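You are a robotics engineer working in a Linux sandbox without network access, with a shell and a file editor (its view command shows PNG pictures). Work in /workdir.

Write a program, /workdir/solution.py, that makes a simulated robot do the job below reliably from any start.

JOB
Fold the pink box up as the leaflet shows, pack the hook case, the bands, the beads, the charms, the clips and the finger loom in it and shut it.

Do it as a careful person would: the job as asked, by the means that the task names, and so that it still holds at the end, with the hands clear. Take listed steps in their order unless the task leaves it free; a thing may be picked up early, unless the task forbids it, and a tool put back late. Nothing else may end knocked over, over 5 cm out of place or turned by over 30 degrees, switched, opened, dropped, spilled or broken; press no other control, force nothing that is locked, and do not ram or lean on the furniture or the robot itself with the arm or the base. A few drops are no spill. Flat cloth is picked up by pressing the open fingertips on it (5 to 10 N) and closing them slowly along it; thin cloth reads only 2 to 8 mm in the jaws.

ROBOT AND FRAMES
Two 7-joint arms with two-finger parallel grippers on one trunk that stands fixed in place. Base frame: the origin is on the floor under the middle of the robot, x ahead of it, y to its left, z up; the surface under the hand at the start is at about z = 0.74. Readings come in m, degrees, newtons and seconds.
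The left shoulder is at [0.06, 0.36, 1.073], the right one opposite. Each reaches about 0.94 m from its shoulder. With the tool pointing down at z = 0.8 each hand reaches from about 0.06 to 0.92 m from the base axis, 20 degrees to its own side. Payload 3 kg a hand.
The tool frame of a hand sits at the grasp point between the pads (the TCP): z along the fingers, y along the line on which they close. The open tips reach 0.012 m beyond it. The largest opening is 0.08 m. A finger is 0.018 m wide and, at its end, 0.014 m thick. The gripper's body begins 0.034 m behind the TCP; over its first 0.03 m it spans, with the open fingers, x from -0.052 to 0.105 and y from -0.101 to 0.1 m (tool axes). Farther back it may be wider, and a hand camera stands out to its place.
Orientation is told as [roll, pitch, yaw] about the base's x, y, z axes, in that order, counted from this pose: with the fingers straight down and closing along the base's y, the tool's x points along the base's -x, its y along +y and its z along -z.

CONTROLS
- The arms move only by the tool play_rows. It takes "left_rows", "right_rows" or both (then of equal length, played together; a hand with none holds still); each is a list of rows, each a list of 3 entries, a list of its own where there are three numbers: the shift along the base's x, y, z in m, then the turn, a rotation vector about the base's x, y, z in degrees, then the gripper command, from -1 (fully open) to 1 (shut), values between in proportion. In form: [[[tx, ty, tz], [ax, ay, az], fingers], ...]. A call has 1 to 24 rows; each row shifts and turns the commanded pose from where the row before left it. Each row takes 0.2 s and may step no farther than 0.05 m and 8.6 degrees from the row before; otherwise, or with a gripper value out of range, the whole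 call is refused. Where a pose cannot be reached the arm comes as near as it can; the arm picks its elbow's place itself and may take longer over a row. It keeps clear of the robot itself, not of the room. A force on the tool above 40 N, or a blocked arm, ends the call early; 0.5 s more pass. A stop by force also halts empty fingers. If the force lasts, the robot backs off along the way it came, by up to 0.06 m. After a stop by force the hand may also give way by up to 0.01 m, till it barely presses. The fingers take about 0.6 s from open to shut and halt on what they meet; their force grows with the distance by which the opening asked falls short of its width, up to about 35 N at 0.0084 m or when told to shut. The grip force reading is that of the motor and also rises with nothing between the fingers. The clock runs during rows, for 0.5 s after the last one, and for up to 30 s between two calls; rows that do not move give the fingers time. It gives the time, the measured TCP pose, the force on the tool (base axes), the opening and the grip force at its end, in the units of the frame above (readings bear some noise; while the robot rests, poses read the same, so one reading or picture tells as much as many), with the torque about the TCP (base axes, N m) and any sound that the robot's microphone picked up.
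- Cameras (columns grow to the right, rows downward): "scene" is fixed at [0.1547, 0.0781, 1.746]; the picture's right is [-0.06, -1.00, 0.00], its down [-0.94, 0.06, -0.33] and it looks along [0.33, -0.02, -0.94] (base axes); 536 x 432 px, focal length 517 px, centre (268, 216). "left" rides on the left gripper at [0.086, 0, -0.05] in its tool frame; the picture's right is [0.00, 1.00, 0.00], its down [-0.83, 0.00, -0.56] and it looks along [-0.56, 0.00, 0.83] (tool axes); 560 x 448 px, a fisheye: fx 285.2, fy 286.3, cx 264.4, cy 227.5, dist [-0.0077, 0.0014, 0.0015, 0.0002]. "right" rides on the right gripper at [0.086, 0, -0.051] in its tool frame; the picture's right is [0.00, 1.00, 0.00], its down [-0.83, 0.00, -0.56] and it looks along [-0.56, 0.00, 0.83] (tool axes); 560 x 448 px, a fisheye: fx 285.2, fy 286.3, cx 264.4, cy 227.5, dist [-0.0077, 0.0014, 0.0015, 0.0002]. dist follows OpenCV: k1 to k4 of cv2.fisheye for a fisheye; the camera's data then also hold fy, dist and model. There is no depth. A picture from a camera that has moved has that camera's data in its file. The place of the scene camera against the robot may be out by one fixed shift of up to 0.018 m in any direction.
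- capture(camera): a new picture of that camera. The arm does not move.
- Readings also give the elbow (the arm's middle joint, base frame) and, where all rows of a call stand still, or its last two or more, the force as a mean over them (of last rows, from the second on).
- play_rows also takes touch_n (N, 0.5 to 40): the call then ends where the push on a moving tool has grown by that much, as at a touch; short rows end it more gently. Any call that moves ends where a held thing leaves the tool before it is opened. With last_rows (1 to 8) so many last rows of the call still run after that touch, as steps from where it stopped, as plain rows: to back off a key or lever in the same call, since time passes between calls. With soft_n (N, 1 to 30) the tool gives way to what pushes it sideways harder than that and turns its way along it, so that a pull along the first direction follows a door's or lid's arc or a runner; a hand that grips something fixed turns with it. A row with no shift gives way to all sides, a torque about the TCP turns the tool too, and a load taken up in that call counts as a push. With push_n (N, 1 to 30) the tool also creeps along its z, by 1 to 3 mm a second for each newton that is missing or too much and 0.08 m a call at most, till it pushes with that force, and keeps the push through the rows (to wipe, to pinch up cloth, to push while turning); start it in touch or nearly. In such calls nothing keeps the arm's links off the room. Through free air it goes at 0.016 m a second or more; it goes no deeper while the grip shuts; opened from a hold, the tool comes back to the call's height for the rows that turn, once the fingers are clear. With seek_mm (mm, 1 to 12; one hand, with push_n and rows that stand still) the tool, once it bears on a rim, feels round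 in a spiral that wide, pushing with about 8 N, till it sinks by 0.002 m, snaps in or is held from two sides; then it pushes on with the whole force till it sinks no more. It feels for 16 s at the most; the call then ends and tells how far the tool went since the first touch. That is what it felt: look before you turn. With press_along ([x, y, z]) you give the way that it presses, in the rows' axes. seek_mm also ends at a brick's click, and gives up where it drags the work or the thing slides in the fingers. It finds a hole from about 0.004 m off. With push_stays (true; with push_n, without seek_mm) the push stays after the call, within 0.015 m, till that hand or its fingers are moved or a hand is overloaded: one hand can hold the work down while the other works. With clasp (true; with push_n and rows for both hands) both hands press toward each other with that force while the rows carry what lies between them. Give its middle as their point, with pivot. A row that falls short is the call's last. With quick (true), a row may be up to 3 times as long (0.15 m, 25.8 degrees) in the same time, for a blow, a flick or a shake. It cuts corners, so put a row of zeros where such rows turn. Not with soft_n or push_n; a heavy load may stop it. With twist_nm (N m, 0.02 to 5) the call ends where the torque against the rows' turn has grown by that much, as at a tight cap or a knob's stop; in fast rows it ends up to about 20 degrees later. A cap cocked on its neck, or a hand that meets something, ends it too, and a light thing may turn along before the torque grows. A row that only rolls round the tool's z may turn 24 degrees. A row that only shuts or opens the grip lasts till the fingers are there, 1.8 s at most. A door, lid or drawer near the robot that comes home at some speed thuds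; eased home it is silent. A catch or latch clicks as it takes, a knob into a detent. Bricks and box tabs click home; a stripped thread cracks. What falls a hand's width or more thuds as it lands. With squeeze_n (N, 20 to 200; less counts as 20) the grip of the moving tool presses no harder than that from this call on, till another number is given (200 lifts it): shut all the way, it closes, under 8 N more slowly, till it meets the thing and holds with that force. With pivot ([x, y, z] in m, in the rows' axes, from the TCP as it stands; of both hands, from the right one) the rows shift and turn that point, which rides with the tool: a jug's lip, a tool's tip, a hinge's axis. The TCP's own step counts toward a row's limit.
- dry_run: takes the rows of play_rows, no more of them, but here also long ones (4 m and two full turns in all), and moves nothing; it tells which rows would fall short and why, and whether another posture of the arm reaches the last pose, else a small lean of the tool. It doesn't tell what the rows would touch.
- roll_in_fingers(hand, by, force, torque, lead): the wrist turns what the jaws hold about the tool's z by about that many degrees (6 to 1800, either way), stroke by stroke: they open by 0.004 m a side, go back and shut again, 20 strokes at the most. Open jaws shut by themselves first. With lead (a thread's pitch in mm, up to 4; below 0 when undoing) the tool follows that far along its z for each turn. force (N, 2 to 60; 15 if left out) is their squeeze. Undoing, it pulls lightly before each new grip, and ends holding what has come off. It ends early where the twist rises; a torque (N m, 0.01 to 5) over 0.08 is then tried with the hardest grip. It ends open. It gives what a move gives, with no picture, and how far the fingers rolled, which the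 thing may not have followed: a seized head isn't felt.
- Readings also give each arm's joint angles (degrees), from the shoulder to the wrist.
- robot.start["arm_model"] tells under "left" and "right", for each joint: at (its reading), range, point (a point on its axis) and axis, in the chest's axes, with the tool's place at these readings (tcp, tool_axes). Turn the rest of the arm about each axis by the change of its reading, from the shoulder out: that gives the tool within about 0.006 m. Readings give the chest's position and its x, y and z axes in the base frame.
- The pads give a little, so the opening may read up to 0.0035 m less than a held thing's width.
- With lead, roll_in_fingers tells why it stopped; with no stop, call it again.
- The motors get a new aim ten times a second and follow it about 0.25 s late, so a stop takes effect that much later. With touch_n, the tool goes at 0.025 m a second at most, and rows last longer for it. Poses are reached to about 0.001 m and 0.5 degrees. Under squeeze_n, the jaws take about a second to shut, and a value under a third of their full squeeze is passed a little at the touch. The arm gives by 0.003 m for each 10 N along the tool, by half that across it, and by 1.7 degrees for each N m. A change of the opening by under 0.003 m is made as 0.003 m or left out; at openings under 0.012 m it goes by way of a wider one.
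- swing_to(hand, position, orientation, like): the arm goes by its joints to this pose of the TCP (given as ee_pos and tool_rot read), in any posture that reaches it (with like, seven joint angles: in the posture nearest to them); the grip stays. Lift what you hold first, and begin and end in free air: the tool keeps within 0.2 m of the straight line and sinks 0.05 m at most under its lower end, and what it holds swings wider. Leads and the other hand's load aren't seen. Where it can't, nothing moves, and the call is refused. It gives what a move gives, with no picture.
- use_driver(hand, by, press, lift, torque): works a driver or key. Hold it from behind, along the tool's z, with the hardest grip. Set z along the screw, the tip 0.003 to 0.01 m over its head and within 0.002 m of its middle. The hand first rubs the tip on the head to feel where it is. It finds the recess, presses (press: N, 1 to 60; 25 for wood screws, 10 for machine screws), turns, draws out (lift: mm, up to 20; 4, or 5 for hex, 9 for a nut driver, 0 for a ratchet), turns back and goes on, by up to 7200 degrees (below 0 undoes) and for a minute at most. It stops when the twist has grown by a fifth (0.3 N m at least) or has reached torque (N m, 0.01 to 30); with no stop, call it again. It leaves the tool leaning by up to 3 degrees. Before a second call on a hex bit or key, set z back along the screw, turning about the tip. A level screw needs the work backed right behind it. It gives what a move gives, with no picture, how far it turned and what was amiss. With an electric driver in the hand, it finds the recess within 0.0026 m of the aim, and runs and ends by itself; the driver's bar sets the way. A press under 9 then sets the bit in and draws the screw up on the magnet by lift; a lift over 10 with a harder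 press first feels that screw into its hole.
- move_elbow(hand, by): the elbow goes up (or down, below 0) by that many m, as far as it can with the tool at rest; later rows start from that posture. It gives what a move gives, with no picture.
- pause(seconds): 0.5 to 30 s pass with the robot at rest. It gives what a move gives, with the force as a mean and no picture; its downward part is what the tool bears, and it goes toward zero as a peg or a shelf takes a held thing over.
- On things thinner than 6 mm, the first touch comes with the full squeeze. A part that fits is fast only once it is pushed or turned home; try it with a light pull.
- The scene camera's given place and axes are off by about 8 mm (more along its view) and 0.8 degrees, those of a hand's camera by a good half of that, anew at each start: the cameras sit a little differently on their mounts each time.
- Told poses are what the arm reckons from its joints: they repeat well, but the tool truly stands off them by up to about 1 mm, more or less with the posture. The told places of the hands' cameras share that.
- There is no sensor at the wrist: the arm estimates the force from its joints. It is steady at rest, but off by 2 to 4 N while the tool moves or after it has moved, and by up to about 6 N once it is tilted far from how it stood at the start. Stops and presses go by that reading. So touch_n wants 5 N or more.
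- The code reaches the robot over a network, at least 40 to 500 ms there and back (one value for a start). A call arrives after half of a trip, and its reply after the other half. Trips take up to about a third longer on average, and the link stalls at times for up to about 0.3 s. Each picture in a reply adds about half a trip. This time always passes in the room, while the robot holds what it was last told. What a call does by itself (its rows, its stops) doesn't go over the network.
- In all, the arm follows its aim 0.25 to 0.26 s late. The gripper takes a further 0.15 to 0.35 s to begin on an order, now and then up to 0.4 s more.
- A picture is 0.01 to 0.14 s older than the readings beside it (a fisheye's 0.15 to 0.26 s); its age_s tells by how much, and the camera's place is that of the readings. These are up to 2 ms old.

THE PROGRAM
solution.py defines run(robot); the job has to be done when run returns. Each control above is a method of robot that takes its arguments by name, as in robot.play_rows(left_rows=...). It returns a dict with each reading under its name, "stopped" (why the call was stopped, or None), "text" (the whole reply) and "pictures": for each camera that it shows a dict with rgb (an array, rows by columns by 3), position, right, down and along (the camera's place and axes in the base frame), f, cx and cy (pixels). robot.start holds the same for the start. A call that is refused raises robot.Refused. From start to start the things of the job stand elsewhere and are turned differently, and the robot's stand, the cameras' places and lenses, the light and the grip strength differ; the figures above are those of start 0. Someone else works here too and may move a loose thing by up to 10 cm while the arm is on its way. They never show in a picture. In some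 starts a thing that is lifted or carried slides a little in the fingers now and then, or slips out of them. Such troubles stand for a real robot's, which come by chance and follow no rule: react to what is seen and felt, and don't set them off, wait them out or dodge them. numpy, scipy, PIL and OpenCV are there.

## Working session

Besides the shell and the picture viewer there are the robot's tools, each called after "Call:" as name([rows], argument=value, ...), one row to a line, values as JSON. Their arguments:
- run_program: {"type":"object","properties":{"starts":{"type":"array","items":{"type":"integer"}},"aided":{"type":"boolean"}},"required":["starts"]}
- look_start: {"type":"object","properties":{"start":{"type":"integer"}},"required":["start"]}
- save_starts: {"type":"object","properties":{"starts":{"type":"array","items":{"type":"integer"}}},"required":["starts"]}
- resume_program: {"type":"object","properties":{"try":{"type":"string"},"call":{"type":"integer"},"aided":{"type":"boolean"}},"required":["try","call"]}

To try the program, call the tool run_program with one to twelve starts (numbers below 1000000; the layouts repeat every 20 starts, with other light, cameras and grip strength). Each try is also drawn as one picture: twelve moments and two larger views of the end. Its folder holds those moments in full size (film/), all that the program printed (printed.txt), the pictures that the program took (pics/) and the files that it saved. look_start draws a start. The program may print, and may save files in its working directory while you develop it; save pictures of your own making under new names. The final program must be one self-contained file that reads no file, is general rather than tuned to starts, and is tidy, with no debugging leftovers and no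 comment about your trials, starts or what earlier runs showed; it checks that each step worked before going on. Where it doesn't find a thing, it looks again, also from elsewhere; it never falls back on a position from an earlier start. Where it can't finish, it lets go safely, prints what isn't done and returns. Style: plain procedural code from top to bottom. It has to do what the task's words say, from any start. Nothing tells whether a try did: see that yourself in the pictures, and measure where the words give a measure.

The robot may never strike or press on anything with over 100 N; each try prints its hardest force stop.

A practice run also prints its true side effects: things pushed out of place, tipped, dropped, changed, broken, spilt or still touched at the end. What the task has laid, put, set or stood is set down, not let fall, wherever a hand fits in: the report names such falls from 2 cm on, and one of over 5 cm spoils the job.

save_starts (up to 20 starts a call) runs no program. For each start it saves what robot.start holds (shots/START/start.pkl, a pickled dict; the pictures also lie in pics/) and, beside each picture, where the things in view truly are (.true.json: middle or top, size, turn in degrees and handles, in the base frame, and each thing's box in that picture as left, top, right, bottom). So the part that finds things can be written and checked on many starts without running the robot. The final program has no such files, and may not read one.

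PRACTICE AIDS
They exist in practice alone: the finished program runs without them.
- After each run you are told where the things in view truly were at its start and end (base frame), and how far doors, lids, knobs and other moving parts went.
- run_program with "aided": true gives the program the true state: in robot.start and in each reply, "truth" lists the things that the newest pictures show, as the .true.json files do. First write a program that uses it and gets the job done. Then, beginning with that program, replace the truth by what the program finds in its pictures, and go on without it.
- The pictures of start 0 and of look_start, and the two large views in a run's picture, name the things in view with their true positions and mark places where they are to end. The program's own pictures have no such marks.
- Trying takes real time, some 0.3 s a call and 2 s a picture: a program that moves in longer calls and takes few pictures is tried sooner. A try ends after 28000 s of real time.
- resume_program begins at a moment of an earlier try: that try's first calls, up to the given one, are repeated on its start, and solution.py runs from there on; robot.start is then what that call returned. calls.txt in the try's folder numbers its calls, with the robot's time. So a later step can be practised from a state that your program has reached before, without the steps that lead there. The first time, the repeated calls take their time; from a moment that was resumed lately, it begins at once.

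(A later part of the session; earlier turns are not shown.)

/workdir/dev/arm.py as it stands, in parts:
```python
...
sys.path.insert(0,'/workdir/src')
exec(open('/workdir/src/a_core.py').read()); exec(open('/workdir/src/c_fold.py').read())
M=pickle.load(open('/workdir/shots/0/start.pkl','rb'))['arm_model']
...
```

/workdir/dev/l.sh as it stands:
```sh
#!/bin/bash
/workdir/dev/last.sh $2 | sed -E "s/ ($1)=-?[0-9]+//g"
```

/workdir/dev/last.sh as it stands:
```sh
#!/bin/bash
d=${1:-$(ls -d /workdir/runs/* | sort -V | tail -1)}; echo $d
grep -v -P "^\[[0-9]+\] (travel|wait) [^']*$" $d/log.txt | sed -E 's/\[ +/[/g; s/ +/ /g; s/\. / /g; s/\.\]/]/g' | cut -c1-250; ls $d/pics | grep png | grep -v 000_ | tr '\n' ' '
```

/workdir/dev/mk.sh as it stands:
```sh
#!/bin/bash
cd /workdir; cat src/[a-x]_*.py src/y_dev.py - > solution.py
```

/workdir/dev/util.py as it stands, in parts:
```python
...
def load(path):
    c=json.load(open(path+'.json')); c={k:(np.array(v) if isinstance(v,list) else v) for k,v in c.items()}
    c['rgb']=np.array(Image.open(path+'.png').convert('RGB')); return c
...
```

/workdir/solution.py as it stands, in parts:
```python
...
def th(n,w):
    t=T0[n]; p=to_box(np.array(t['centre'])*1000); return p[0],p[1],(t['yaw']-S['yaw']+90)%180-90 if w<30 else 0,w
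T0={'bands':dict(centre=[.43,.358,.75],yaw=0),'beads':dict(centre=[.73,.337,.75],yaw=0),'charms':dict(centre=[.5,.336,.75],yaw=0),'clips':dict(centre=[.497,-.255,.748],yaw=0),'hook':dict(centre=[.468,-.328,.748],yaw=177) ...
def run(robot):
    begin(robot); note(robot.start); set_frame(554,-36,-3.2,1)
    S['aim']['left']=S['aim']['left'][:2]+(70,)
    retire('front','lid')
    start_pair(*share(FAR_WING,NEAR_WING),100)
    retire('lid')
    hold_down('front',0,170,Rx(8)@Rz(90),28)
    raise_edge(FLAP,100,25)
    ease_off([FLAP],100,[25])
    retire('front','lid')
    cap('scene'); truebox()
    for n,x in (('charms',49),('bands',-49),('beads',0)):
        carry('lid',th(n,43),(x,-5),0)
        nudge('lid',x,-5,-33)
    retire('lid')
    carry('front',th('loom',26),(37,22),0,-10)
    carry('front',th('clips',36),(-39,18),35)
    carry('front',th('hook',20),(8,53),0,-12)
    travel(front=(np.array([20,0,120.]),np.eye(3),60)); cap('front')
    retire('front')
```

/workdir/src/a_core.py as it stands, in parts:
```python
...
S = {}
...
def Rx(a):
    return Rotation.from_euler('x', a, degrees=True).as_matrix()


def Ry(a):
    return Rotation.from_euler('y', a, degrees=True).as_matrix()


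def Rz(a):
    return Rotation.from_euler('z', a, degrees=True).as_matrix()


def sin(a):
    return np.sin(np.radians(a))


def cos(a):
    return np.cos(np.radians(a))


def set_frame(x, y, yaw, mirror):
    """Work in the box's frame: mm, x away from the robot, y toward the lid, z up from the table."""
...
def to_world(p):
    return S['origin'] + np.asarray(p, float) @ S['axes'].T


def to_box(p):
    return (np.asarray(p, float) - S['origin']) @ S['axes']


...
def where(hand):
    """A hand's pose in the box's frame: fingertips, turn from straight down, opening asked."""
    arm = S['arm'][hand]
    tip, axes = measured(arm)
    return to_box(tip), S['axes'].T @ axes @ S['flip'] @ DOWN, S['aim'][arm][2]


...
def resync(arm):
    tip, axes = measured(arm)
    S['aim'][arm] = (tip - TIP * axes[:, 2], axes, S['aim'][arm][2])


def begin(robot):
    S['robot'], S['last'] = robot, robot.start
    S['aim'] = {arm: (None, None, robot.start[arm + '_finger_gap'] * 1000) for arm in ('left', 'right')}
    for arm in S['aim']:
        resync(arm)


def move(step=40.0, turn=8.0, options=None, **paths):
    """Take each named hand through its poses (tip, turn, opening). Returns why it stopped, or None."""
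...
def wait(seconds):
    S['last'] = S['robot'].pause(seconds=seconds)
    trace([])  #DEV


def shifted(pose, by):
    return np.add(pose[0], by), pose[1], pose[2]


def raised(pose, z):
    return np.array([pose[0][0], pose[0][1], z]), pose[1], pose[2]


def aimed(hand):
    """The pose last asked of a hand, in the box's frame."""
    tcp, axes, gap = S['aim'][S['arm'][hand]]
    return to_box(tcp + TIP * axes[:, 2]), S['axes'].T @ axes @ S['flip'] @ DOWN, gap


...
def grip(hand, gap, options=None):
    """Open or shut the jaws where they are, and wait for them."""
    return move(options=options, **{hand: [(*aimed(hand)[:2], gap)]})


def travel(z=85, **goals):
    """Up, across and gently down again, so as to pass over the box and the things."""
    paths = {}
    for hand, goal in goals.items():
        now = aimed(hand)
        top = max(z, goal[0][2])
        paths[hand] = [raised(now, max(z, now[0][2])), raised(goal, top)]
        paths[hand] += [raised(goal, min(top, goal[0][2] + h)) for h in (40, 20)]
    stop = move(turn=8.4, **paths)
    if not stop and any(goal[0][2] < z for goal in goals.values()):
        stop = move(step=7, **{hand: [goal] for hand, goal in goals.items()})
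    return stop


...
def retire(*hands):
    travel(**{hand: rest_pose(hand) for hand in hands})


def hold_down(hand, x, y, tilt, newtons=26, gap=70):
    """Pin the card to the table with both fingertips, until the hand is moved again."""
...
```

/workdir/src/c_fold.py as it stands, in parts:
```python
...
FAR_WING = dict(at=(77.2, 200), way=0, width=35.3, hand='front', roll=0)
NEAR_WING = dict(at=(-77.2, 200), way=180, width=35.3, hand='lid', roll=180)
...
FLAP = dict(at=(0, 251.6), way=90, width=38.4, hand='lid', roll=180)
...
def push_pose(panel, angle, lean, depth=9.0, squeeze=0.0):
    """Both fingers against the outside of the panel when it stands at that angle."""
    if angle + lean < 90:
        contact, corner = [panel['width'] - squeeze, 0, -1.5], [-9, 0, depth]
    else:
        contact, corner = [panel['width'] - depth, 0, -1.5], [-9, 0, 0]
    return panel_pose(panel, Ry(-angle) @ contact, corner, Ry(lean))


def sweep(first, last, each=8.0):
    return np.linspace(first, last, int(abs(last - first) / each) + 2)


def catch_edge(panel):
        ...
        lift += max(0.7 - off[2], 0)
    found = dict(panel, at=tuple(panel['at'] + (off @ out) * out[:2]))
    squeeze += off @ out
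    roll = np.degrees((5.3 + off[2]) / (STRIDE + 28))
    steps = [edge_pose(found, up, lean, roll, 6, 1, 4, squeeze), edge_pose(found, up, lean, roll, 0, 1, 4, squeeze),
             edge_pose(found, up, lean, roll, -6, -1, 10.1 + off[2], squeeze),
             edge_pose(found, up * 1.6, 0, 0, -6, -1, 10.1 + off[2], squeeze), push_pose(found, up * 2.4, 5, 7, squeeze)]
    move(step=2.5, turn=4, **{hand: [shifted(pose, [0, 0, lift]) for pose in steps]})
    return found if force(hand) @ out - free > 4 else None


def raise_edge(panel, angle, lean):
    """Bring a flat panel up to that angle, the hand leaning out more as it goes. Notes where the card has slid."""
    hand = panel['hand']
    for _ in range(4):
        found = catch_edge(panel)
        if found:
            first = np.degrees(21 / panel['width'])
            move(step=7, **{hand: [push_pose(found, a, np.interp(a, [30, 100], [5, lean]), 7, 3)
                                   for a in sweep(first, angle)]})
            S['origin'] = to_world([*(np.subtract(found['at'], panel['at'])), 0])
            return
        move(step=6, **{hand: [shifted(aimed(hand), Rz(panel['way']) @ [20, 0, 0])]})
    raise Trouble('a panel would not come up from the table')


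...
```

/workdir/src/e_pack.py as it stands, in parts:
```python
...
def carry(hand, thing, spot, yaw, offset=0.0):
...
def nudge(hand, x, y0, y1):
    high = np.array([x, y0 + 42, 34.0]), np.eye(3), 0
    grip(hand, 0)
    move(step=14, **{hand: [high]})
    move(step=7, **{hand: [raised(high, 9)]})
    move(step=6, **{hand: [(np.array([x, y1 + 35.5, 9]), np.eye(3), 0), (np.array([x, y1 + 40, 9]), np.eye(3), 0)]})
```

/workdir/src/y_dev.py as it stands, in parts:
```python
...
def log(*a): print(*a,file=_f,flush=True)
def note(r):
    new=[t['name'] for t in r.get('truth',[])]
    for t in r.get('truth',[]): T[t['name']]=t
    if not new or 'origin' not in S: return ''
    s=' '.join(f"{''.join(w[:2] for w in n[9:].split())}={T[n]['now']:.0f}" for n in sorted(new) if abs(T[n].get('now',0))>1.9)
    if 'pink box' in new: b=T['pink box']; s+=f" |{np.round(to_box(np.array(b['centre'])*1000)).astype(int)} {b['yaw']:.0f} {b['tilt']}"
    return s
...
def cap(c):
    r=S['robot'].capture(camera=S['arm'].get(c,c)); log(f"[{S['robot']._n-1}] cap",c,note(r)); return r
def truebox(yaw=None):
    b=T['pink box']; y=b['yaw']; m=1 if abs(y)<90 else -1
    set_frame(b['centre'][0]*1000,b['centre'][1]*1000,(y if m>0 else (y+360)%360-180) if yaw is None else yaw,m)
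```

View /workdir/start0/pics/000_scene.png

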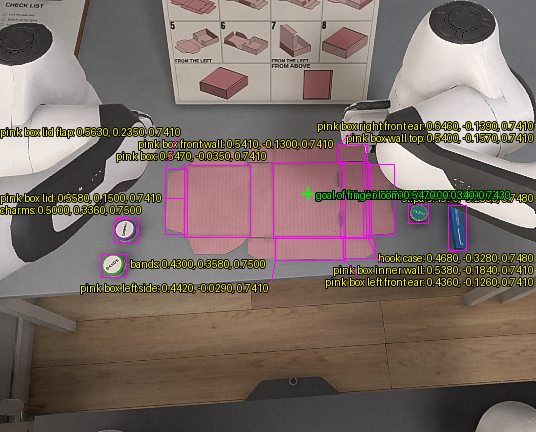

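```bash
cd /workdir; head -8 runs/038_start0/log.txt | cut -c1-150; echo; head -30 runs/027_start0/log.txt | cut -c1-130; sed -n '/^def run/,$p' runs/036_start0/solution.py; python3 - <<'E'
import re
s=open('/workdir/runs/038_start0/solution.py').read()
print(s[s.index('def th('):s.index('def run(')])
E
```

```text
[1] travel f[ -19.7 -270.   159.4] F[ 1 -1 -1] g0 l[-21.5 421.5 150.9] F[ 1  0 -2] g0  frwa=89 inwa=90 lesi=89 risi=89 wato=89 |[-1  0  2] -3 0
[2] travel f[-55.2 200.5  33.1] F[ 4 -1  1] g70  lebaea=73 lesi=89 ribaea=72 risi=89 |[-1  0  2] -3 0
[3] travel f[-53.9 200.9  13.7] F[ 2 -2  1] g70  lebaea=73 lesi=89 ribaea=72 risi=89 |[-1  0  2] -3 0
[4] hold_down f[-53.7 200.8   5.4] F[ 2 -6 11] g70  lebaea=73 lesi=89 ribaea=72 risi=89 |[-1  0  2] -3 0
[5] hold_down f[-53.7 200.9   5.3] F[ 1 -7 23] g70  lebaea=73 lesi=89 ribaea=72 risi=89 |[-1  0  2] -3 0
[6] travel l[127.6 202.   18.8] F[0 1 0] g20  lebaea=73 lesi=89 ribaea=72 risi=89 |[-1  0  2] -3 0
[7] travel l[127.5 202.2   1.4] F[-2  3  8] g20  lebaea=73 lesi=89 ribaea=72 risi=89 |[-1  0  2] -3 0
[8] catch_edge l[127.6 202.2   1.1] F[-5  3 21] g20  lebaea=73 lesi=89 ribaea=72 risi=89 |[-1  0  2] -3 0

[1] elbows_out   |[0 0 1] -3 0
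[2] elbows_out   |[0 0 1] -3 0
[3] travel l[-54.9  -0.3  13.6] F[0 0 1] g70   |[0 0 1] -3 0
[4] hold_down l[-54.7  -0.4   6.7] F[-1  4 15] g70   |[0 0 1] -3 0
[5] hold_down l[-54.7  -0.4   6.6] F[-2  7 26] g70   |[ 0 -1  1] -3 0
[6] travel f[145.    1.5   7.2] F[ 1 -2  0] g20   |[ 0 -1  1] -3 0
[7] catch_edge f[145.2   2.    0.5] F[ 0 -1 -1] g20   |[ 0 -1  1] -3 0
[8] catch_edge f[137.6   0.6   2. ] F[14  1 -2] g20   |[-1 -1  1] -3 0
[9] catch_edge f[136.8   0.3   7.9] F[11  2 -2] g20  risi=8 |[-1 -1  1] -3 0
[10] catch_edge f[132.7  -1.5   8.9] F[15 -1 -3] g20  risi=16 |[-2 -2  1] -4 0
[11] raise_edge f[78.1  0.8 37.6] F[ 5 -1  0] g20  risi=104 |[-2 -2  1] -3 0
[12] ease_off f[128.2   0.4  34.4] F[ 0  0 -1] g20  risi=52 |[ 1 -2  1] -3 0
[13] travel f[90.   1.1 84.9] F[ 1 -2  0] g69 l[-149.9    0.3   85.2] F[2 1 0] g20  risi=52 |[ 1 -2  1] -3 0
[14] travel f[34.4  0.6 13.9] F[1 0 0] g69  risi=52 |[ 1 -2  1] -3 0
[15] hold_down f[35.   0.6  5. ] F[-4 -4 14] g70  risi=52 |[ 1 -2  1] -3 0
[16] hold_down f[35.3  0.8  4.8] F[-7 -6 24] g70  risi=52 |[ 2 -1  1] -4 0
[17] travel l[-145.8   -1.3    7.5] F[2 1 0] g20  risi=52 |[ 2 -1  1] -4 0
[18] catch_edge l[-145.7   -1.     1.6] F[0 3 5] g20  risi=52 |[ 2 -1  1] -4 0
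[19] catch_edge l[-136.5   -1.5    1.7] F[-8  2  3] g20  risi=52 |[ 3 -1  1] -3 0
[20] catch_edge l[-135.    -1.5    1.8] F[-12   1   3] g20  risi=52 |[ 4 -1  1] -3 0
[21] catch_edge l[-133.9   -1.6    5.5] F[-6  0 -2] g20  lesi=4 risi=52 |[ 5 -1  1] -3 0
[22] catch_edge l[-132.2   -1.8    8.2] F[-10   0  -3] g20  lesi=8 risi=52 |[ 6 -1  1] -3 0
[23] catch_edge l[-127.8   -1.1    9.4] F[-13   3  -1] g20  lesi=15 risi=52 |[ 8 -2  1] -4 0
[24] raise_edge l[-74.7  -0.2  39.1] F[-3  1  1] g20  lesi=104 risi=52 |[ 7 -2  1] -4 0
[25] ease_off l[-130.     0.8   34.3] F[ 0 -1 -1] g20  lesi=52 risi=52 |[ 0 -2  1] -4 0
[26] travel f[132.3   1.1  32.3] F[1 0 2] g20 l[-132.5    0.    32.1] F[3 1 0] g20  lesi=52 risi=52 |[-1 -2  1] -4 0
[27] fold_pair f[61.2  0.7 24.3] F[ 5 -1  4] g20 l[-63.2   0.1  26.9] F[-5  2  4] g20  lesi=137 risi=136 |[-1  0  1] -3 0
[28] wait  lebaea=-5 lefrea=-5 lesi=138 ribaea=-3 rifrea=-3 risi=137 |[-1  0  1] -3 0
[29] ease_off f[107.7   0.5  29.9] F[ 0 -1 -1] g20 l[-116.6    0.8   44.1] F[ 1  1 -2] g20  lesi=82 risi=81 |[-1  0  1] -3 0
[30] travel f[ -20.1 -199.4  129. ] F[ 2 -1  0] g0 l[-20.7 280.4 130.3] F[0 1 0] g0   |[-1  0  1] -3 0
def run(robot):
    begin(robot); note(robot.start); set_frame(553,-36,-3.2,1)
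    S['aim']['left']=S['aim']['left'][:2]+(70,)
    log(robot.start.keys())
    p=(np.array([0,-65,56.]),Rz(90),60)
    travel(front=p)
    for z in (50,48,46,44,42,40,38):
        if move(step=2, front=[raised(p,z)]): break
        log([k for k in S['last'] if not k.startswith(('left','right'))])
    cap('front')
    move(step=4, front=[raised(p,70)])
    cap('front')
    move(front=[(np.array([0,-20,70.]),Rx(-10)@Rz(-30),60)])
    cap('front')
def th(n,w):
    t=T0[n]; p=to_box(np.array(t['centre'])*1000); return p[0],p[1],(t['yaw']-S['yaw']+90)%180-90 if w<30 else 0,w
T0={'bands':dict(centre=[.43,.358,.75],yaw=0),'beads':dict(centre=[.73,.337,.75],yaw=0),'charms':dict(centre=[.5,.336,.75],yaw=0),'clips':dict(centre=[.497,-.255,.748],yaw=0),'hook':dict(centre=[.468,-.328,.748],yaw=177),'loom':dict(centre=[.58,-.271,.751],yaw=-18)}
```

```bash
cd /workdir; python3 - <<'E'
import json,glob
for s in range(20):
    T={}
    for f in glob.glob(f'shots/{s}/pics/*.true.json'):
        for t in json.load(open(f))['things']: T[t['name']]=t
    out=[]
    for n,t in T.items():
        if n.startswith('pink box '): continue
        c=t.get('centre') or t.get('top') or t.get('middle')
        if c and not n.startswith('goal'): out.append(f"{n[:7]}({c[0]*1000:.0f},{c[1]*1000:.0f}{',%.0f'%t['yaw'] if n in('pink box','hook case','finger loom') else ''})")
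    print(s,' '.join(sorted(out)))
print(T['hook case']); print(T['pink box']); print(T['pink box lid'])
E
```

```text
0 bands(430,358) beads(730,337) charms(500,336) clips(497,-255) finger (580,-271,-18) hook ca(468,-328,177) pink bo(547,-35,-3)
1 bands(698,399) beads(507,392) charms(427,419) clips(545,-273) finger (578,-182,114) hook ca(696,-258,-22) pink bo(514,48,20)
2 bands(314,225) beads(484,330) charms(604,226) clips(367,-353) finger (435,-312,-40) hook ca(502,-383,-13) leaflet(721,-151) pink bo(435,-28,5)
3 bands(489,464) beads(410,478) charms(456,547) clips(432,-197) finger (428,15,159) hook ca(688,-105,-14) pink bo(563,233,-165)
4 bands(606,394) beads(710,258) charms(503,260) clips(519,-261) finger (516,-342,-174) hook ca(611,-378,-31) pink bo(613,-43,1)
5 bands(429,265) beads(542,288) charms(757,229) clips(435,-313) finger (573,-319,43) hook ca(565,-417,8) pink bo(622,-101,-1)
6 bands(581,491) beads(382,446) charms(458,495) clips(434,-182) finger (352,-252,-109) hook ca(540,-113,-123) leaflet(706,177) pink bo(369,67,-16)
7 bands(278,280) beads(457,384) charms(366,335) clips(280,-238) finger (356,-253,25) hook ca(510,-269,162) leaflet(765,106) pink bo(417,-30,-7)
8 bands(444,82) beads(495,386) charms(553,284) clips(494,-248) finger (421,-82,52) hook ca(732,-243,-72) pink bo(604,-26,-16)
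9 bands(357,463) beads(456,556) charms(464,417) clips(311,-136) finger (425,-198,-59) hook ca(499,-255,-94) pink bo(469,52,2)
10 bands(507,479) beads(299,435) charms(383,415) clips(629,-169) finger (570,-72,67) hook ca(408,-239,3) leaflet(768,105) pink bo(379,131,-22)
11 bands(449,450) beads(518,435) charms(607,283) clips(537,-327) finger (454,-431,179) hook ca(543,-232,6) pink bo(469,62,3)
12 bands(755,349) beads(466,424) charms(544,371) clips(599,-288) finger (506,-229,-167) hook ca(713,-298,46) pink bo(508,4,-17)
13 bands(482,340) beads(611,271) charms(682,299) clips(546,-229) finger (451,-350,93) hook ca(366,-398,-105) pink bo(454,3,-6)
14 bands(569,451) beads(682,341) charms(509,514) clips(474,-137) finger (469,-195,152) hook ca(632,-212,41) pink bo(577,83,19)
15 bands(603,307) beads(294,354) charms(260,234) clips(291,-231) finger (401,-372,142) hook ca(468,-212,-88) leaflet(679,-21) pink bo(394,63,-6)
16 bands(323,355) beads(513,381) charms(395,431) clips(541,-209) finger (371,-287,32) hook ca(463,-296,59) leaflet(752,91) pink bo(405,-16,18)
17 bands(405,287) beads(635,332) charms(473,391) clips(627,-274) finger (441,-333,-52) hook ca(416,-245,-31) pink bo(506,-51,1)
18 bands(305,217) beads(414,266) charms(549,272) clips(266,-317) finger (348,-395,126) hook ca(342,-243,-64) leaflet(757,6) pink bo(440,-77,-156)
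19 bands(353,449) beads(537,490) charms(525,392) clips(292,-154) finger (314,-269,134) hook ca(449,-225,-139) leaflet(685,32) pink bo(390,61,26)
{'name': 'hook case', 'centre': [0.449, -0.225, 0.748], 'size': [0.1, 0.02, 0.017], 'yaw': -139.0, 'tilt': 0, 'foot_top_z': [0.74, 0.757], 'box': [-34, 133, 8, 188]}
{'name': 'pink box', 'centre': [0.39, 0.061, 0.741], 'size': [0.163, 0.143, 0.003], 'yaw': 26.0, 'tilt': 0, 'foot_top_z': [0.74, 0.743], 'box': [17, 12, 163, 177]}
{'name': 'pink box lid', 'centre': [0.31, 0.228, 0.741], 'moves': 'turns', 'axis': [0.9, 0.43, 0.0], 'pivot': [0.339, 0.168, 0.741], 'now': -0.0, 'shut_open': [90.0, 0.0], 'box': [92, -49, 261, 112]}
```

```bash
cd /workdir; python3 - <<'E'
s=open('src/a_core.py').read()
s=s.replace("""    stop = move(turn=8.4, **paths)
""","""    stop = move(turn=8.4, **paths)
    for hand in goals:
        if np.linalg.norm(where(hand)[0] - aimed(hand)[0]) > 3.5:
            resync(S['arm'][hand])
""")
open('src/a_core.py','w').write(s)
s=open('src/c_fold.py').read()
s=s.replace("""    else:
        contact, corner = [panel['width'] - depth, 0, -1.5], [-9, 0, 0]
""","""    else:
        contact, corner = [panel['width'] - depth, 0, -1.5 - 18 * max(sin(angle + lean - 180), 0)], [-9, 0, 0]
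""")
s=s.replace("""            S['origin'] = to_world([*(np.subtract(found['at'], panel['at'])), 0])
            return
""","""            return found
""")
open('src/c_fold.py','w').write(s)
s=open('src/y_dev.py').read()
s+='''
T0={'bands':dict(centre=[.43,.358,.75],yaw=0),'beads':dict(centre=[.73,.337,.75],yaw=0),'charms':dict(centre=[.5,.336,.75],yaw=0),'clips':dict(centre=[.497,-.255,.748],yaw=0),'hook':dict(centre=[.468,-.328,.748],yaw=177),'loom':dict(centre=[.58,-.271,.751],yaw=-18)}
def th(n,w):
    t=T0[n]; p=to_box(np.array(t['centre'])*1000); return p[0],p[1],(t['yaw']-S['yaw']+90)%180-90 if w<30 else 0,w
'''
open('src/y_dev.py','w').write(s)
E
dev/mk.sh <<'E'
def run(robot):
    begin(robot); note(robot.start); set_frame(554,-36,-3.2,1)
    S['aim']['left']=S['aim']['left'][:2]+(70,)
    retire('front','lid')
    retire('front','lid')
    for n,x in (('charms',49),('bands',-49),('beads',0)):
        carry('lid',th(n,43),(x,-5),0)
        nudge('lid',x,-5,-33)
    retire('lid')
    carry('front',th('loom',26),(37,22),0,-10)
    carry('front',th('clips',36),(-39,18),35)
    carry('front',th('hook',20),(8,53),0,-12)
    retire('front')
    cap('scene'); truebox(); log('FRAME',S['origin'],S['yaw'])
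    far=dict(FAR_WING,hand='lid')
    hold_down('front',-55,200,Ry(-25))
    f=raise_edge(far,100,24)
    move(step=7,lid=[push_pose(far,a,24,7) for a in sweep(100,172)])
    wait(6)
    move(step=10,lid=[push_pose(far,a,24,7) for a in sweep(172,80,14)])
    retire('lid','front')
    cap('scene'); truebox()
    hold_down('front',35,190,Ry(22))
    f=raise_edge(NEAR_WING,100,18)
    move(step=7,lid=[push_pose(NEAR_WING,a,18,7) for a in sweep(100,172)])
    wait(6)
    move(step=10,lid=[push_pose(NEAR_WING,a,18,7) for a in sweep(172,80,14)])
    retire('lid','front')
    cap('scene'); truebox()
    hold_down('front',0,145,Rx(18)@Rz(90),28)
    raise_edge(FLAP,100,25)
    move(step=7,lid=[push_pose(FLAP,a,28,7) for a in sweep(100,172)])
    wait(6)
    move(step=10,lid=[push_pose(FLAP,a,28,7) for a in sweep(172,80,14)])
    retire('front','lid')
    cap('scene'); truebox(); log('FRAME',S['origin'],S['yaw'])
    for i in range(3): wait(10); cap('scene')
E
```

```text
(no output)
```

Call:
resume_program(try="runs/036_start0", call=109, aided=true)

```text
start 0: the program ran to its end; ended at 525 s after 117 calls; force stops 0; side effects: none; picture: runs/039_start0/film.png
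truly, at the start (base frame, m): pink box middle [0.547, -0.035, 0.741], turned -3.0 degrees; hook case middle [0.468, -0.328, 0.748], turned 177.0 degrees; pink box inside top [0.547, -0.034, 0.743], turned -3.0 degrees; bands middle [0.43, 0.358, 0.75], turned -51.0 degrees; beads middle [0.73, 0.337, 0.75], turned 147.0 degrees; charms middle [0.5, 0.336, 0.75], turned 171.0 degrees; clips middle [0.497, -0.255, 0.748], turned -115.0 degrees; finger loom middle [0.58, -0.271, 0.751], turned -18.0 degrees; pink box wall top middle [0.54, -0.157, 0.741], turned to -0.0 degrees (shut 90.0, open 0.0); pink box inner wall middle [0.538, -0.184, 0.741], turned to 0.0 degrees (shut 90.0, open 0.0); pink box front wall middle [0.541, -0.13, 0.741], turned to -0.0 degrees (shut 90.0, open 0.0); pink box lid flap middle [0.563, 0.235, 0.741], turned to 0.0 degrees (shut 90.0, open 0.0); pink box left front ear middle [0.436, -0.126, 0.741], turned to -0.0 degrees (shut 90.0, open 0.0); pink box right front ear middle [0.646, -0.139, 0.741], turned to -0.0 degrees (shut 90.0, open 0.0); pink box lid middle [0.558, 0.15, 0.741], turned to 0.0 degrees (shut 90.0, open 0.0); pink box left side middle [0.442, -0.029, 0.741], turned to -0.0 degrees (shut 90.0, open 0.0)
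truly, at the end (base frame, m): pink box middle [0.553, -0.036, 0.742], turned -5.0 degrees; hook case middle [0.567, 0.018, 0.752], turned 175.0 degrees; pink box inside top [0.553, -0.034, 0.743], turned -5.0 degrees; bands middle [0.503, -0.063, 0.754], turned -50.0 degrees; beads middle [0.552, -0.069, 0.754], turned 148.0 degrees; charms middle [0.601, -0.073, 0.754], turned 166.0 degrees; clips middle [0.517, -0.013, 0.752], turned -82.0 degrees; finger loom middle [0.592, -0.017, 0.754], turned -6.0 degrees; pink box lid flap middle [0.575, 0.213, 0.761], turned to 95.8 degrees (shut 90.0, open 0.0); pink box wall top middle [0.547, -0.104, 0.789], turned to 89.3 degrees (shut 90.0, open 0.0); pink box front wall middle [0.547, -0.107, 0.765], turned to 89.4 degrees (shut 90.0, open 0.0); pink box inner wall middle [0.547, -0.1, 0.765], turned to 89.9 degrees (shut 90.0, open 0.0); pink box lid middle [0.569, 0.149, 0.742], turned to 0.1 degrees (shut 90.0, open 0.0); pink box right lid wing middle [0.646, 0.145, 0.759], turned to 89.8 degrees (shut 90.0, open 0.0); pink box left lid wing middle [0.475, 0.16, 0.742], turned to 0.3 degrees (shut 90.0, open 0.0); pink box left side middle [0.471, -0.029, 0.765], turned to 89.1 degrees (shut 90.0, open 0.0)
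truly, parts that move: pink box wall top turns from 90 (shut) to 0 (open) degrees: -0 at the start, -0 to 89.3 on the way, 89.3 at the end; pink box inner wall turns from 90 (shut) to 0 (open) degrees: 0 at the start, 0 to 89.9 on the way, 89.9 at the end; pink box front wall turns from 90 (shut) to 0 (open) degrees: -0 at the start, -0 to 89.4 on the way, 89.4 at the end; pink box lid flap turns from 90 (shut) to 0 (open) degrees: 0 at the start, 0 to 162.2 on the way, 95.8 at the end; pink box left front ear turns from 90 (shut) to 0 (open) degrees: -0 at the start, -0 to -0 on the way, -0 at the end; pink box right front ear turns from 90 (shut) to 0 (open) degrees: -0 at the start, -0 to -0 on the way, -0 at the end; pink box lid turns from 90 (shut) to 0 (open) degrees: 0 at the start, 0 to 0.2 on the way, 0.1 at the end; pink box left side turns from 90 (shut) to 0 (open) degrees: -0 at the start, -0 to 89.2 on the way, 89.1 at the end
```

```bash
cd /workdir; dev/l.sh 'frwa|inwa|wato|lesi|risi|lebaea|ribaea|lefrea|rifrea' | sed -n '/FRAME/,$p'
```

```text
FRAME [553 -36 740] -3.0
[62] hold_down f[-54.4 202.2 5.6] F[0 -7 12] g70 |[0 0 2] -3 0
[63] hold_down f[-54.5 202.3 5.4] F[-1 -10 23] g70 |[0 0 2] -3 0
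[66] catch_edge l[129.6 200.9 1.9] F[1 2 1] g20 |[0 1 2] -3 0
[67] catch_edge l[122.7 203 1.8] F[17 2 0] g19 |[-1 2 2] -3 0
[68] catch_edge l[121.8 203.5 8 ] F[16 2 -2] g19 riliwi=8 |[-1 3 2] -2 0
[69] catch_edge l[121.9 203.6 9.2] F[13 4 -3] g20 riliwi=9 |[-1 3 2] -2 0
[70] catch_edge l[118 202.3 9.8] F[18 2 -2] g19 riliwi=17 |[-4 3 2] -3 0
[71] raise_edge l[82.2 200.8 26.5] F[7 0 -2] g19 riliwi=89 |[-4 3 2] -3 0
[72] l[59.7 199.5 10.7] F[2 2 5] g19 riliwi=151 |[-4 3 2] -3 0
[74] l[92.3 200.2 25.3] F[1 1 -1] g19 riliwi=90 |[-4 3 2] -3 0
[76] cap scene riliwi=90 |[-3 2 1] -3 0
[78] travel f[34.1 191.2 18.3] F[1 1 0] g70 ['right hand out of reach, approached as far as the arm can: row 3 (row 3: the arm is stretched; short by 0.007 m and 0.0 degrees)'] riliwi=90 |[0 0 1] -3 0
[79] hold_down f[33.4 189.2 5.6] F[0 0 3] g69 ['right hand out of reach, approached as far as the arm can: row 8 (row 8: the arm is stretched; short by 0.003 m and 0.0 degrees)'] riliwi=90 |[0 0 1] -3 0
[80] hold_down f[33.2 189 5 ] F[2 1 10] g69 ['right hand out of reach, approached as far as the arm can: row 3 (row 3: the arm is stretched; short by 0.003 m and 0.0 degrees)'] riliwi=90 |[0 0 2] -3 0
[83] catch_edge l[-128.9 198.6 1.4] F[1 3 4] g20 riliwi=90 |[0 0 2] -3 0
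[84] catch_edge l[-119.9 198.3 1.6] F[-11 4 4] g19 riliwi=90 |[4 -3 2] -4 0
[85] catch_edge l[-119.9 198.3 1.6] F[-11 4 4] g20 riliwi=90 |[4 -3 2] -4 0
[86] catch_edge l[-119.5 198.6 6.5] F[-4 2 -3] g20 leliwi=8 riliwi=90 |[4 -3 2] -4 0
[87] catch_edge l[-119.2 198.7 7 ] F[-6 2 -3] g20 leliwi=8 riliwi=90 |[4 -2 2] -4 0
[88] catch_edge l[-112.1 200.2 8 ] F[-8 2 -3] g20 leliwi=15 riliwi=90 |[4 -2 2] -5 0
[89] raise_edge l[-80.9 199.6 19.1] F[-1 1 0] g20 riliwi=90 |[3 -1 2] -5 0
[90] l[-65.5 199.1 6.4] F[-13 4 21] g20 riliwi=90 |[3 -1 2] -5 0
[92] l[-95.6 199.3 18.2] F[2 1 0] g20 riliwi=90 |[3 -1 2] -5 0
[94] cap scene riliwi=90 |[2 -1 2] -5 0
[97] hold_down f[0.6 144.7 4.4] F[-1 -4 10] g70 riliwi=90 |[0 0 1] -5 0
[98] hold_down f[1 145.2 4.2] F[-5 -9 25] g70 riliwi=90 |[1 0 2] -5 0
[101] catch_edge l[-0.5 305.4 1.6] F[0 0 2] g20 riliwi=90 |[1 1 2] -5 0
[102] catch_edge l[-1.3 301 1.4] F[1 18 2] g20 riliwi=90 |[1 1 2] -5 0
[103] catch_edge l[-1.2 300.6 7.2] F[-1 14 -3] g20 lifl=7 riliwi=90 |[1 0 2] -5 0
[104] catch_edge l[-1.1 300.2 8.8] F[-1 14 -3] g20 lifl=10 riliwi=90 |[1 0 2] -5 0
[105] catch_edge l[0.6 296.6 9.2] F[3 18 0] g20 lifl=17 riliwi=90 |[1 -1 2] -5 0
[106] raise_edge l[0.4 254.2 30.6] F[0 5 0] g20 lifl=101 riliwi=90 |[1 -1 2] -5 0
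[107] l[0.2 229.9 11.6] F[-1 6 4] g20 lifl=162 riliwi=90 |[1 -1 2] -5 0
[109] l[0.5 265.1 28.7] F[1 0 0] g20 lifl=96 riliwi=90 |[1 -1 1] -5 0
[111] cap scene lifl=96 riliwi=90 |[1 -1 2] -5 0
FRAME [553 -36 740] -5.0
[113] cap scene lifl=96 riliwi=90 |[0 0 2] -5 0
[115] cap scene lifl=96 riliwi=90 |[0 0 2] -5 0
[117] cap scene lifl=96 riliwi=90 |[0 0 2] -5 0
214_scene.png 232_scene.png 252_scene.png 270_scene.png 272_scene.png 274_scene.png 276_scene.png 
```

```bash
cd /workdir; cat > src/f_shut.py <<'E'


# ---------------------------------------------------------------- shutting

def lid_pose(total, lean, depth, squeeze=0.0, share=0.6):
    """Both fingers behind the lid when it and the back wall together are folded by that angle."""
    back = min(90, share * total)
    lid = dict(at=(0, 71.6 + 46.8 * cos(back)), way=90, width=134.7, roll=180)
    tip, tilt, _ = push_pose(lid, total, lean, depth, squeeze)
    return tip + [0, 0, 46.8 * sin(back)], tilt, 50
E
dev/mk.sh <<'E'
def run(robot):
    begin(robot); note(robot.start); set_frame(553,-36,-5,1)
    S['aim']['left']=S['aim']['left'][:2]+(20,)
    hold_down('front',0,150,Rz(90),16)
    move(step=12,front=[shifted(aimed('front'),[-10,-90,0])])
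    retire('front')
    cap('scene'); truebox(); log('FRAME',S['origin'],S['yaw'])
    hold_down('front',35,200,Ry(22))
    f=raise_edge(NEAR_WING,100,18)
    move(step=7,lid=[push_pose(f,a,18,7,3) for a in sweep(100,172)])
    wait(6)
    move(step=10,lid=[push_pose(f,a,18,7) for a in sweep(172,80,14)])
    retire('lid','front')
    cap('scene'); truebox(); log('FRAME',S['origin'],S['yaw'])
    p=(np.array([0,-68,58.]),Rx(15)@Rz(90),60)
    travel(front=p)
    move(step=3,front=[raised(p,43)])
    travel(lid=shifted(lid_pose(0,0,0),[0,8,3]))
    move(step=3,lid=[shifted(lid_pose(0,0,0),[0,-4,3])])
    move(step=10,lid=[shifted(lid_pose(t,0,0,5),[0,0,3]) for t in sweep(0,32,4)])
    move(step=20,lid=[shifted(lid_pose(32,0,0,5),[0,45,0])])
    cap('scene')
    move(step=15,lid=[shifted(lid_pose(15,30,25,0),[0,20,0]),lid_pose(15,30,25,0)])
    for a,b in ((15,45),(45,80),(80,110)):
        move(step=14,lid=[lid_pose(t,30,25,2) for t in sweep(a,b)])
    cap('scene')
    move(step=10,front=[raised(p,62),shifted(raised(p,62),[0,-22,0]),shifted(raised(p,25),[0,-22,0]),shifted(raised(p,25),[0,-14.5,0])])
    for t in (120,130,140,150,160,170,176,180,183):
        if move(step=8,lid=[lid_pose(t,np.interp(t,[110,170],[30,0]),25,2)]): break
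        if t in (140,160): cap('front')
    cap('front'); wait(6)
    move(step=5,lid=[shifted(aimed('lid'),[0,0,40])])
    cap('front')
    retire('lid','front'); cap('scene')
E
```

```text
(no output)
```

Call:
resume_program(try="runs/039_start0", call=220, aided=true)

```text
start 0: the program ran to its end; ended at 605 s after 57 calls; force stops 1, the hardest at 47 N; side effects: none; picture: runs/040_start0/film.png
truly, at the start (base frame, m): pink box middle [0.547, -0.035, 0.741], turned -3.0 degrees; hook case middle [0.468, -0.328, 0.748], turned 177.0 degrees; pink box inside top [0.547, -0.034, 0.743], turned -3.0 degrees; bands middle [0.43, 0.358, 0.75], turned -51.0 degrees; beads middle [0.73, 0.337, 0.75], turned 147.0 degrees; charms middle [0.5, 0.336, 0.75], turned 171.0 degrees; clips middle [0.497, -0.255, 0.748], turned -115.0 degrees; finger loom middle [0.58, -0.271, 0.751], turned -18.0 degrees; pink box wall top middle [0.54, -0.157, 0.741], turned to -0.0 degrees (shut 90.0, open 0.0); pink box inner wall middle [0.538, -0.184, 0.741], turned to 0.0 degrees (shut 90.0, open 0.0); pink box front wall middle [0.541, -0.13, 0.741], turned to -0.0 degrees (shut 90.0, open 0.0); pink box lid flap middle [0.563, 0.235, 0.741], turned to 0.0 degrees (shut 90.0, open 0.0); pink box left front ear middle [0.436, -0.126, 0.741], turned to -0.0 degrees (shut 90.0, open 0.0); pink box right front ear middle [0.646, -0.139, 0.741], turned to -0.0 degrees (shut 90.0, open 0.0); pink box lid middle [0.558, 0.15, 0.741], turned to 0.0 degrees (shut 90.0, open 0.0); pink box left side middle [0.442, -0.029, 0.741], turned to -0.0 degrees (shut 90.0, open 0.0)
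truly, at the end (base frame, m): pink box middle [0.558, -0.109, 0.742], turned -2.0 degrees; hook case middle [0.569, -0.058, 0.752], turned 178.0 degrees; pink box inside top [0.558, -0.107, 0.743], turned -2.0 degrees; clips middle [0.52, -0.091, 0.752], turned -78.0 degrees; finger loom middle [0.596, -0.09, 0.754], turned -3.0 degrees; pink box wall top middle [0.556, -0.177, 0.789], turned to 89.3 degrees (shut 90.0, open 0.0); pink box front wall middle [0.556, -0.181, 0.765], turned to 89.4 degrees (shut 90.0, open 0.0); pink box inner wall middle [0.556, -0.174, 0.765], turned to 89.8 degrees (shut 90.0, open 0.0); pink box right side middle [0.64, -0.111, 0.765], turned to 89.2 degrees (shut 90.0, open 0.0); pink box left side middle [0.476, -0.106, 0.765], turned to 89.2 degrees (shut 90.0, open 0.0); pink box right back ear middle [0.617, -0.034, 0.765], turned to 72.0 degrees (shut 90.0, open 0.0); pink box left back ear middle [0.504, -0.031, 0.765], turned to 72.4 degrees (shut 90.0, open 0.0); pink box back wall middle [0.561, -0.014, 0.742], turned to -0.0 degrees (shut 90.0, open 0.0); pink box lid middle [0.563, 0.076, 0.741], turned to 0.0 degrees (shut 90.0, open 0.0); pink box right lid wing middle [0.641, 0.077, 0.759], turned to 89.7 degrees (shut 90.0, open 0.0); pink box left lid wing middle [0.487, 0.082, 0.759], turned to 92.6 degrees (shut 90.0, open 0.0)
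truly, parts that move: pink box wall top turns from 90 (shut) to 0 (open) degrees: -0 at the start, -0 to 89.3 on the way, 89.3 at the end; pink box inner wall turns from 90 (shut) to 0 (open) degrees: 0 at the start, 0 to 89.9 on the way, 89.8 at the end; pink box front wall turns from 90 (shut) to 0 (open) degrees: -0 at the start, -0 to 90.1 on the way, 89.4 at the end; pink box lid flap turns from 90 (shut) to 0 (open) degrees: 0 at the start, 0 to 161.6 on the way, 95.3 at the end; pink box left front ear turns from 90 (shut) to 0 (open) degrees: -0 at the start, -0 to -0 on the way, -0 at the end; pink box right front ear turns from 90 (shut) to 0 (open) degrees: -0 at the start, -0 to -0 on the way, -0 at the end; pink box lid turns from 90 (shut) to 0 (open) degrees: 0 at the start, -0.1 to 1.2 on the way, 0 at the end; pink box left side turns from 90 (shut) to 0 (open) degrees: -0 at the start, -0 to 89.2 on the way, 89.2 at the end
```

```bash
cd /workdir; dev/l.sh 'frwa|inwa|wato|lesi|risi|lefrea|rifrea'; grep -n -A3 -B1 '\[2[6-9]\]\|\[3[0-2]\]' runs/040_start0/log.txt | grep travel | cut -c1-120
```

```text
/workdir/runs/040_start0
[3] hold_down f[0.4 150.3 1.8] F[-2 -3 12] g70 lebaea=72 lifl=95 ribaea=72 riliwi=90 |[4 -1 1] -5 0
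[4] hold_down f[0.4 150.3 1.7] F[-3 -5 16] g70 lebaea=72 lifl=95 ribaea=72 riliwi=90 |[5 -1 1] -5 0
[5] f[-9.3 64 1.7] F[2 6 13] g70 lebaea=72 lifl=95 ribaea=72 riliwi=90 |[2 -74 1] -2 0
[7] cap scene lebaea=72 lifl=95 ribaea=72 |[3 -75 1] -2 0
FRAME [549 -111 740] -2.0
[10] hold_down f[35.6 197.5 4.9] F[-8 -6 24] g70 lebaea=72 lifl=79 ribaea=72 riliwi=90 |[1 3 2] -2 0
[11] hold_down f[36 198 4.7] F[-9 -6 26] g70 lebaea=72 lifl=79 ribaea=72 riliwi=90 |[2 3 2] -2 0
[14] catch_edge l[-129.4 198.9 1.5] F[1 1 1] g20 lebaea=72 lifl=79 ribaea=72 riliwi=90 |[2 3 2] -2 0
[15] catch_edge l[-122.6 198.3 1.7] F[-12 1 6] g20 lebaea=72 lifl=79 ribaea=72 riliwi=90 |[3 4 2] -2 0
[16] catch_edge l[-122.3 198.4 1.6] F[-11 0 5] g20 lebaea=72 lifl=79 ribaea=72 riliwi=90 |[3 4 2] -2 0
[17] catch_edge l[-120.8 198.7 7.2] F[-6 1 -4] g20 lebaea=72 leliwi=8 lifl=79 ribaea=72 riliwi=90 |[4 4 2] -2 0
[18] catch_edge l[-120.8 198.8 7.3] F[-6 1 -4] g20 lebaea=72 leliwi=8 lifl=79 ribaea=72 riliwi=90 |[4 4 2] -2 0
[19] catch_edge l[-115.5 200 6.3] F[-12 2 -3] g20 lebaea=72 leliwi=14 lifl=79 ribaea=72 riliwi=90 |[6 4 2] -3 0
[20] raise_edge l[-84.9 199.9 18.8] F[-5 1 0] g20 lebaea=72 leliwi=66 lifl=79 ribaea=72 riliwi=90 |[11 2 2] -2 0
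[21] l[-61.3 199.1 4.8] F[-7 0 14] g20 lebaea=72 leliwi=156 lifl=79 ribaea=72 riliwi=90 |[11 2 2] -2 0
[23] l[-92.8 200.1 19.1] F[1 2 -1] g20 lebaea=72 leliwi=93 lifl=79 ribaea=72 riliwi=90 |[10 2 2] -2 0
[25] cap scene leliwi=93 lifl=79 riliwi=90 |[8 2 1] -2 0
FRAME [557 -109 740] -2.0
[28] f[-0.1 -67.7 49.6] F[-4 -4 18] g60 lebaea=72 ribaea=72 |[0 0 1] -2 0
[31] l[-0.6 261.7 2.4] F[0 9 -1] g50 leliwi=93 lifl=93 riliwi=90 |[0 0 1] -2 0
[32] l[-0.8 236.1 87.8] F[1 1 -2] g50 leliwi=93 lifl=95 |[1 0 1] -2 0
[33] l[-0.6 280.7 84 ] F[1 -1 -1] g50 leliwi=93 lifl=95 |[1 0 1] -2 0
[34] cap scene leliwi=93 lifl=95 |[1 0 1] -2 0
[35] l[-0.1 244.5 16 ] F[1 4 1] g50 leliwi=93 lifl=136 riliwi=90 |[1 0 1] -2 0
[36] l[-0.4 203.7 89.5] F[1 1 -2] g50 leliwi=93 lifl=95 riliwi=90 |[1 0 1] -2 0
[37] l[-0.8 131.3 139.4] F[1 1 0] g50 lebaea=72 ribaea=72 |[1 0 1] -2 0
[38] l[-0.2 62.4 143.1] F[1 2 0] g50 lebaea=72 ribaea=72 |[1 0 1] -2 0
[39] cap scene lebaea=72 ribaea=72 |[1 0 1] -2 0
[40] f[-0.2 -83 24.7] F[2 -2 1] g59 lebaea=72 ribaea=72 |[1 0 2] -2 0
[41] l[0.1 41 137.7] F[2 1 0] g50 lebaea=72 ribaea=72 |[1 0 2] -2 0
[42] l[-0 20.3 129.4] F[2 1 -1] g50 lebaea=72 ribaea=72 |[1 0 2] -2 0
[43] l[0.2 2.4 116.6] F[1 2 0] g50 lebaea=72 ribaea=72 |[1 0 2] -2 0
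[44] cap front lebaea=72 ribaea=72 |[1 0 2] -2 0
[45] l[0.3 -13.1 102.8] F[0 1 0] g50 lebaea=72 ribaea=72 |[1 0 2] -2 0
[46] l[0.2 -21.5 86.8] F[1 0 -1] g50 lebaea=72 ribaea=72 |[1 0 2] -2 0
[47] cap front lebaea=72 ribaea=72 |[1 0 2] -2 0
[48] l[0.9 -25.4 70.5] F[2 7 5] g50 lebaea=72 ribaea=72 |[1 0 2] -2 0
[49] l[1.8 -28.6 64.8] F[-2 10 15] g50 lebaea=72 ribaea=72 |[1 0 2] -2 0
[50] l[2.7 -29.5 61.8] F[-7 11 22] g50 lebaea=72 ribaea=72 |[1 0 2] -2 0
[51] l[2.7 -30.1 60 ] F[-7 11 27] g50 lebaea=72 ribaea=72 |[1 0 2] -2 0
[52] cap front lebaea=72 ribaea=72 |[1 0 2] -2 0
[54] l[0.4 -25.3 81.9] F[0 7 -5] g50 lebaea=72 ribaea=72 |[1 0 2] -2 0
[55] cap front lebaea=72 ribaea=72 |[1 0 2] -2 0
[56] travel l[1.1 -33.4 109 ] F[-3 7 2] g36 f[-2.3 -90.6 62.3] F[0 -8 -1] g52 ['stopped in row 3 (right hand): the force on the tool passed its limit at 47 N (the readings are from after the stop) (hand on the other arm); the commanded pose']
[57] cap scene lebaea=72 leliwi=93 lifl=95 ribaea=72 riliwi=90 |[1 0 2] -2 0
273_scene.png 280_scene.png 299_scene.png 308_scene.png 313_scene.png 318_right.png 321_right.png 326_right.png 329_right.png 331_scene.png 28:[26] travel f[ -0.3 -68.2  78.4] F[ 1 -1  1] g59  frwa=89 inwa=90 lebaea=72 lesi=89 ribaea=72 risi=89 wato=89 |[0 0 1
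29:[27] travel f[ -0.2 -68.8  57.2] F[ 2 -1  0] g59  frwa=89 inwa=90 lebaea=72 lesi=89 ribaea=72 risi=89 wato=89 |[0 0 1
31:[29] travel l[ -0.1 270.1  22.9] F[1 1 0] g50  frwa=90 inwa=90 leliwi=93 lesi=89 lifl=79 riliwi=90 wato=89 |[0 0 1] -
32:[30] travel l[ -0.5 270.    3.1] F[ 2  1 -2] g50  frwa=90 inwa=90 leliwi=93 lesi=89 lifl=81 riliwi=90 wato=89 |[0 0 1
```

View /workdir/runs/040_start0/film.png

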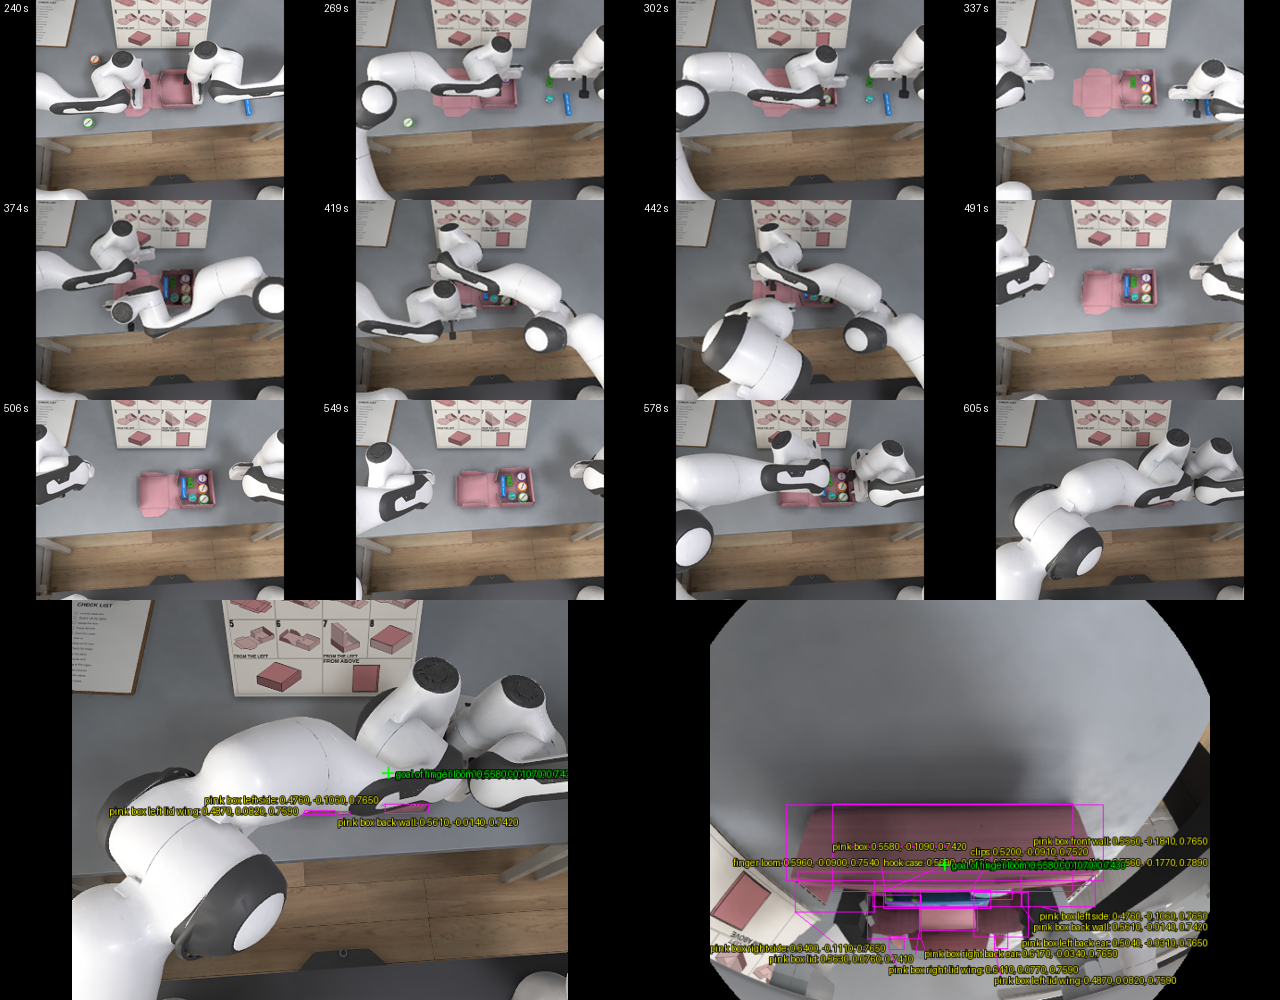

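```bash
cd /workdir; cat >> src/f_shut.py <<'E'


def flap_grip(total, gap):
    """Jaws across the flap when the lid and the back wall together are folded by that angle."""
    crease = np.array([0, 71.6, 1.5]) + Rx(0.56 * total) @ [0, 46.8, 0] + Rx(total) @ [0, 133.2, 0]
    return crease + Rx(total) @ [0, 0, 16], Rx(0.75 * total), gap
E
dev/mk.sh <<'E'
def run(robot):
    begin(robot); note(robot.start); set_frame(557,-109,-2,1)
    for a in ('left','right'): S['aim'][a]=S['aim'][a][:2]+(0,)
    p=(np.array([0,-68,58.]),Rx(25)@Rz(90),60)
    travel(front=p)
    move(step=3,front=[raised(p,44)])
    travel(lid=flap_grip(0,36))
    grip('lid',0,dict(squeeze_n=20))
    move(step=14,lid=[flap_grip(t,0) for t in sweep(0,48)])
    grip('lid',80)
    move(step=20,lid=[shifted(aimed('lid'),Rx(36)@[0,0,40])])
    cap('scene')
    travel(z=150,lid=shifted(lid_pose(25,25,25,0),[0,25,0]))
    move(step=10,lid=[lid_pose(25,25,25,0)])
    for a,b in ((25,50),(50,80),(80,110)):
        move(step=14,lid=[lid_pose(t,30,25,2) for t in sweep(a,b)])
    cap('scene')
    move(step=10,front=[raised(p,62),shifted(raised(p,62),[0,-24,0]),shifted(raised(p,30),[0,-24,0]),shifted(raised(p,30),[0,-14.5,0])])
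    for t in (120,130,140,150,160,170,176,180,183):
        if move(step=8,lid=[lid_pose(t,30,25,2)]): break
        if t in (130,150,160): cap('front')
    cap('front'); wait(6)
    move(step=5,lid=[shifted(aimed('lid'),[0,20,40])])
    cap('front')
    move(front=[shifted(aimed('front'),[0,-60,20])])
    cap('front')
    retire('lid','front'); cap('scene')
E
```

```text
(no output)
```

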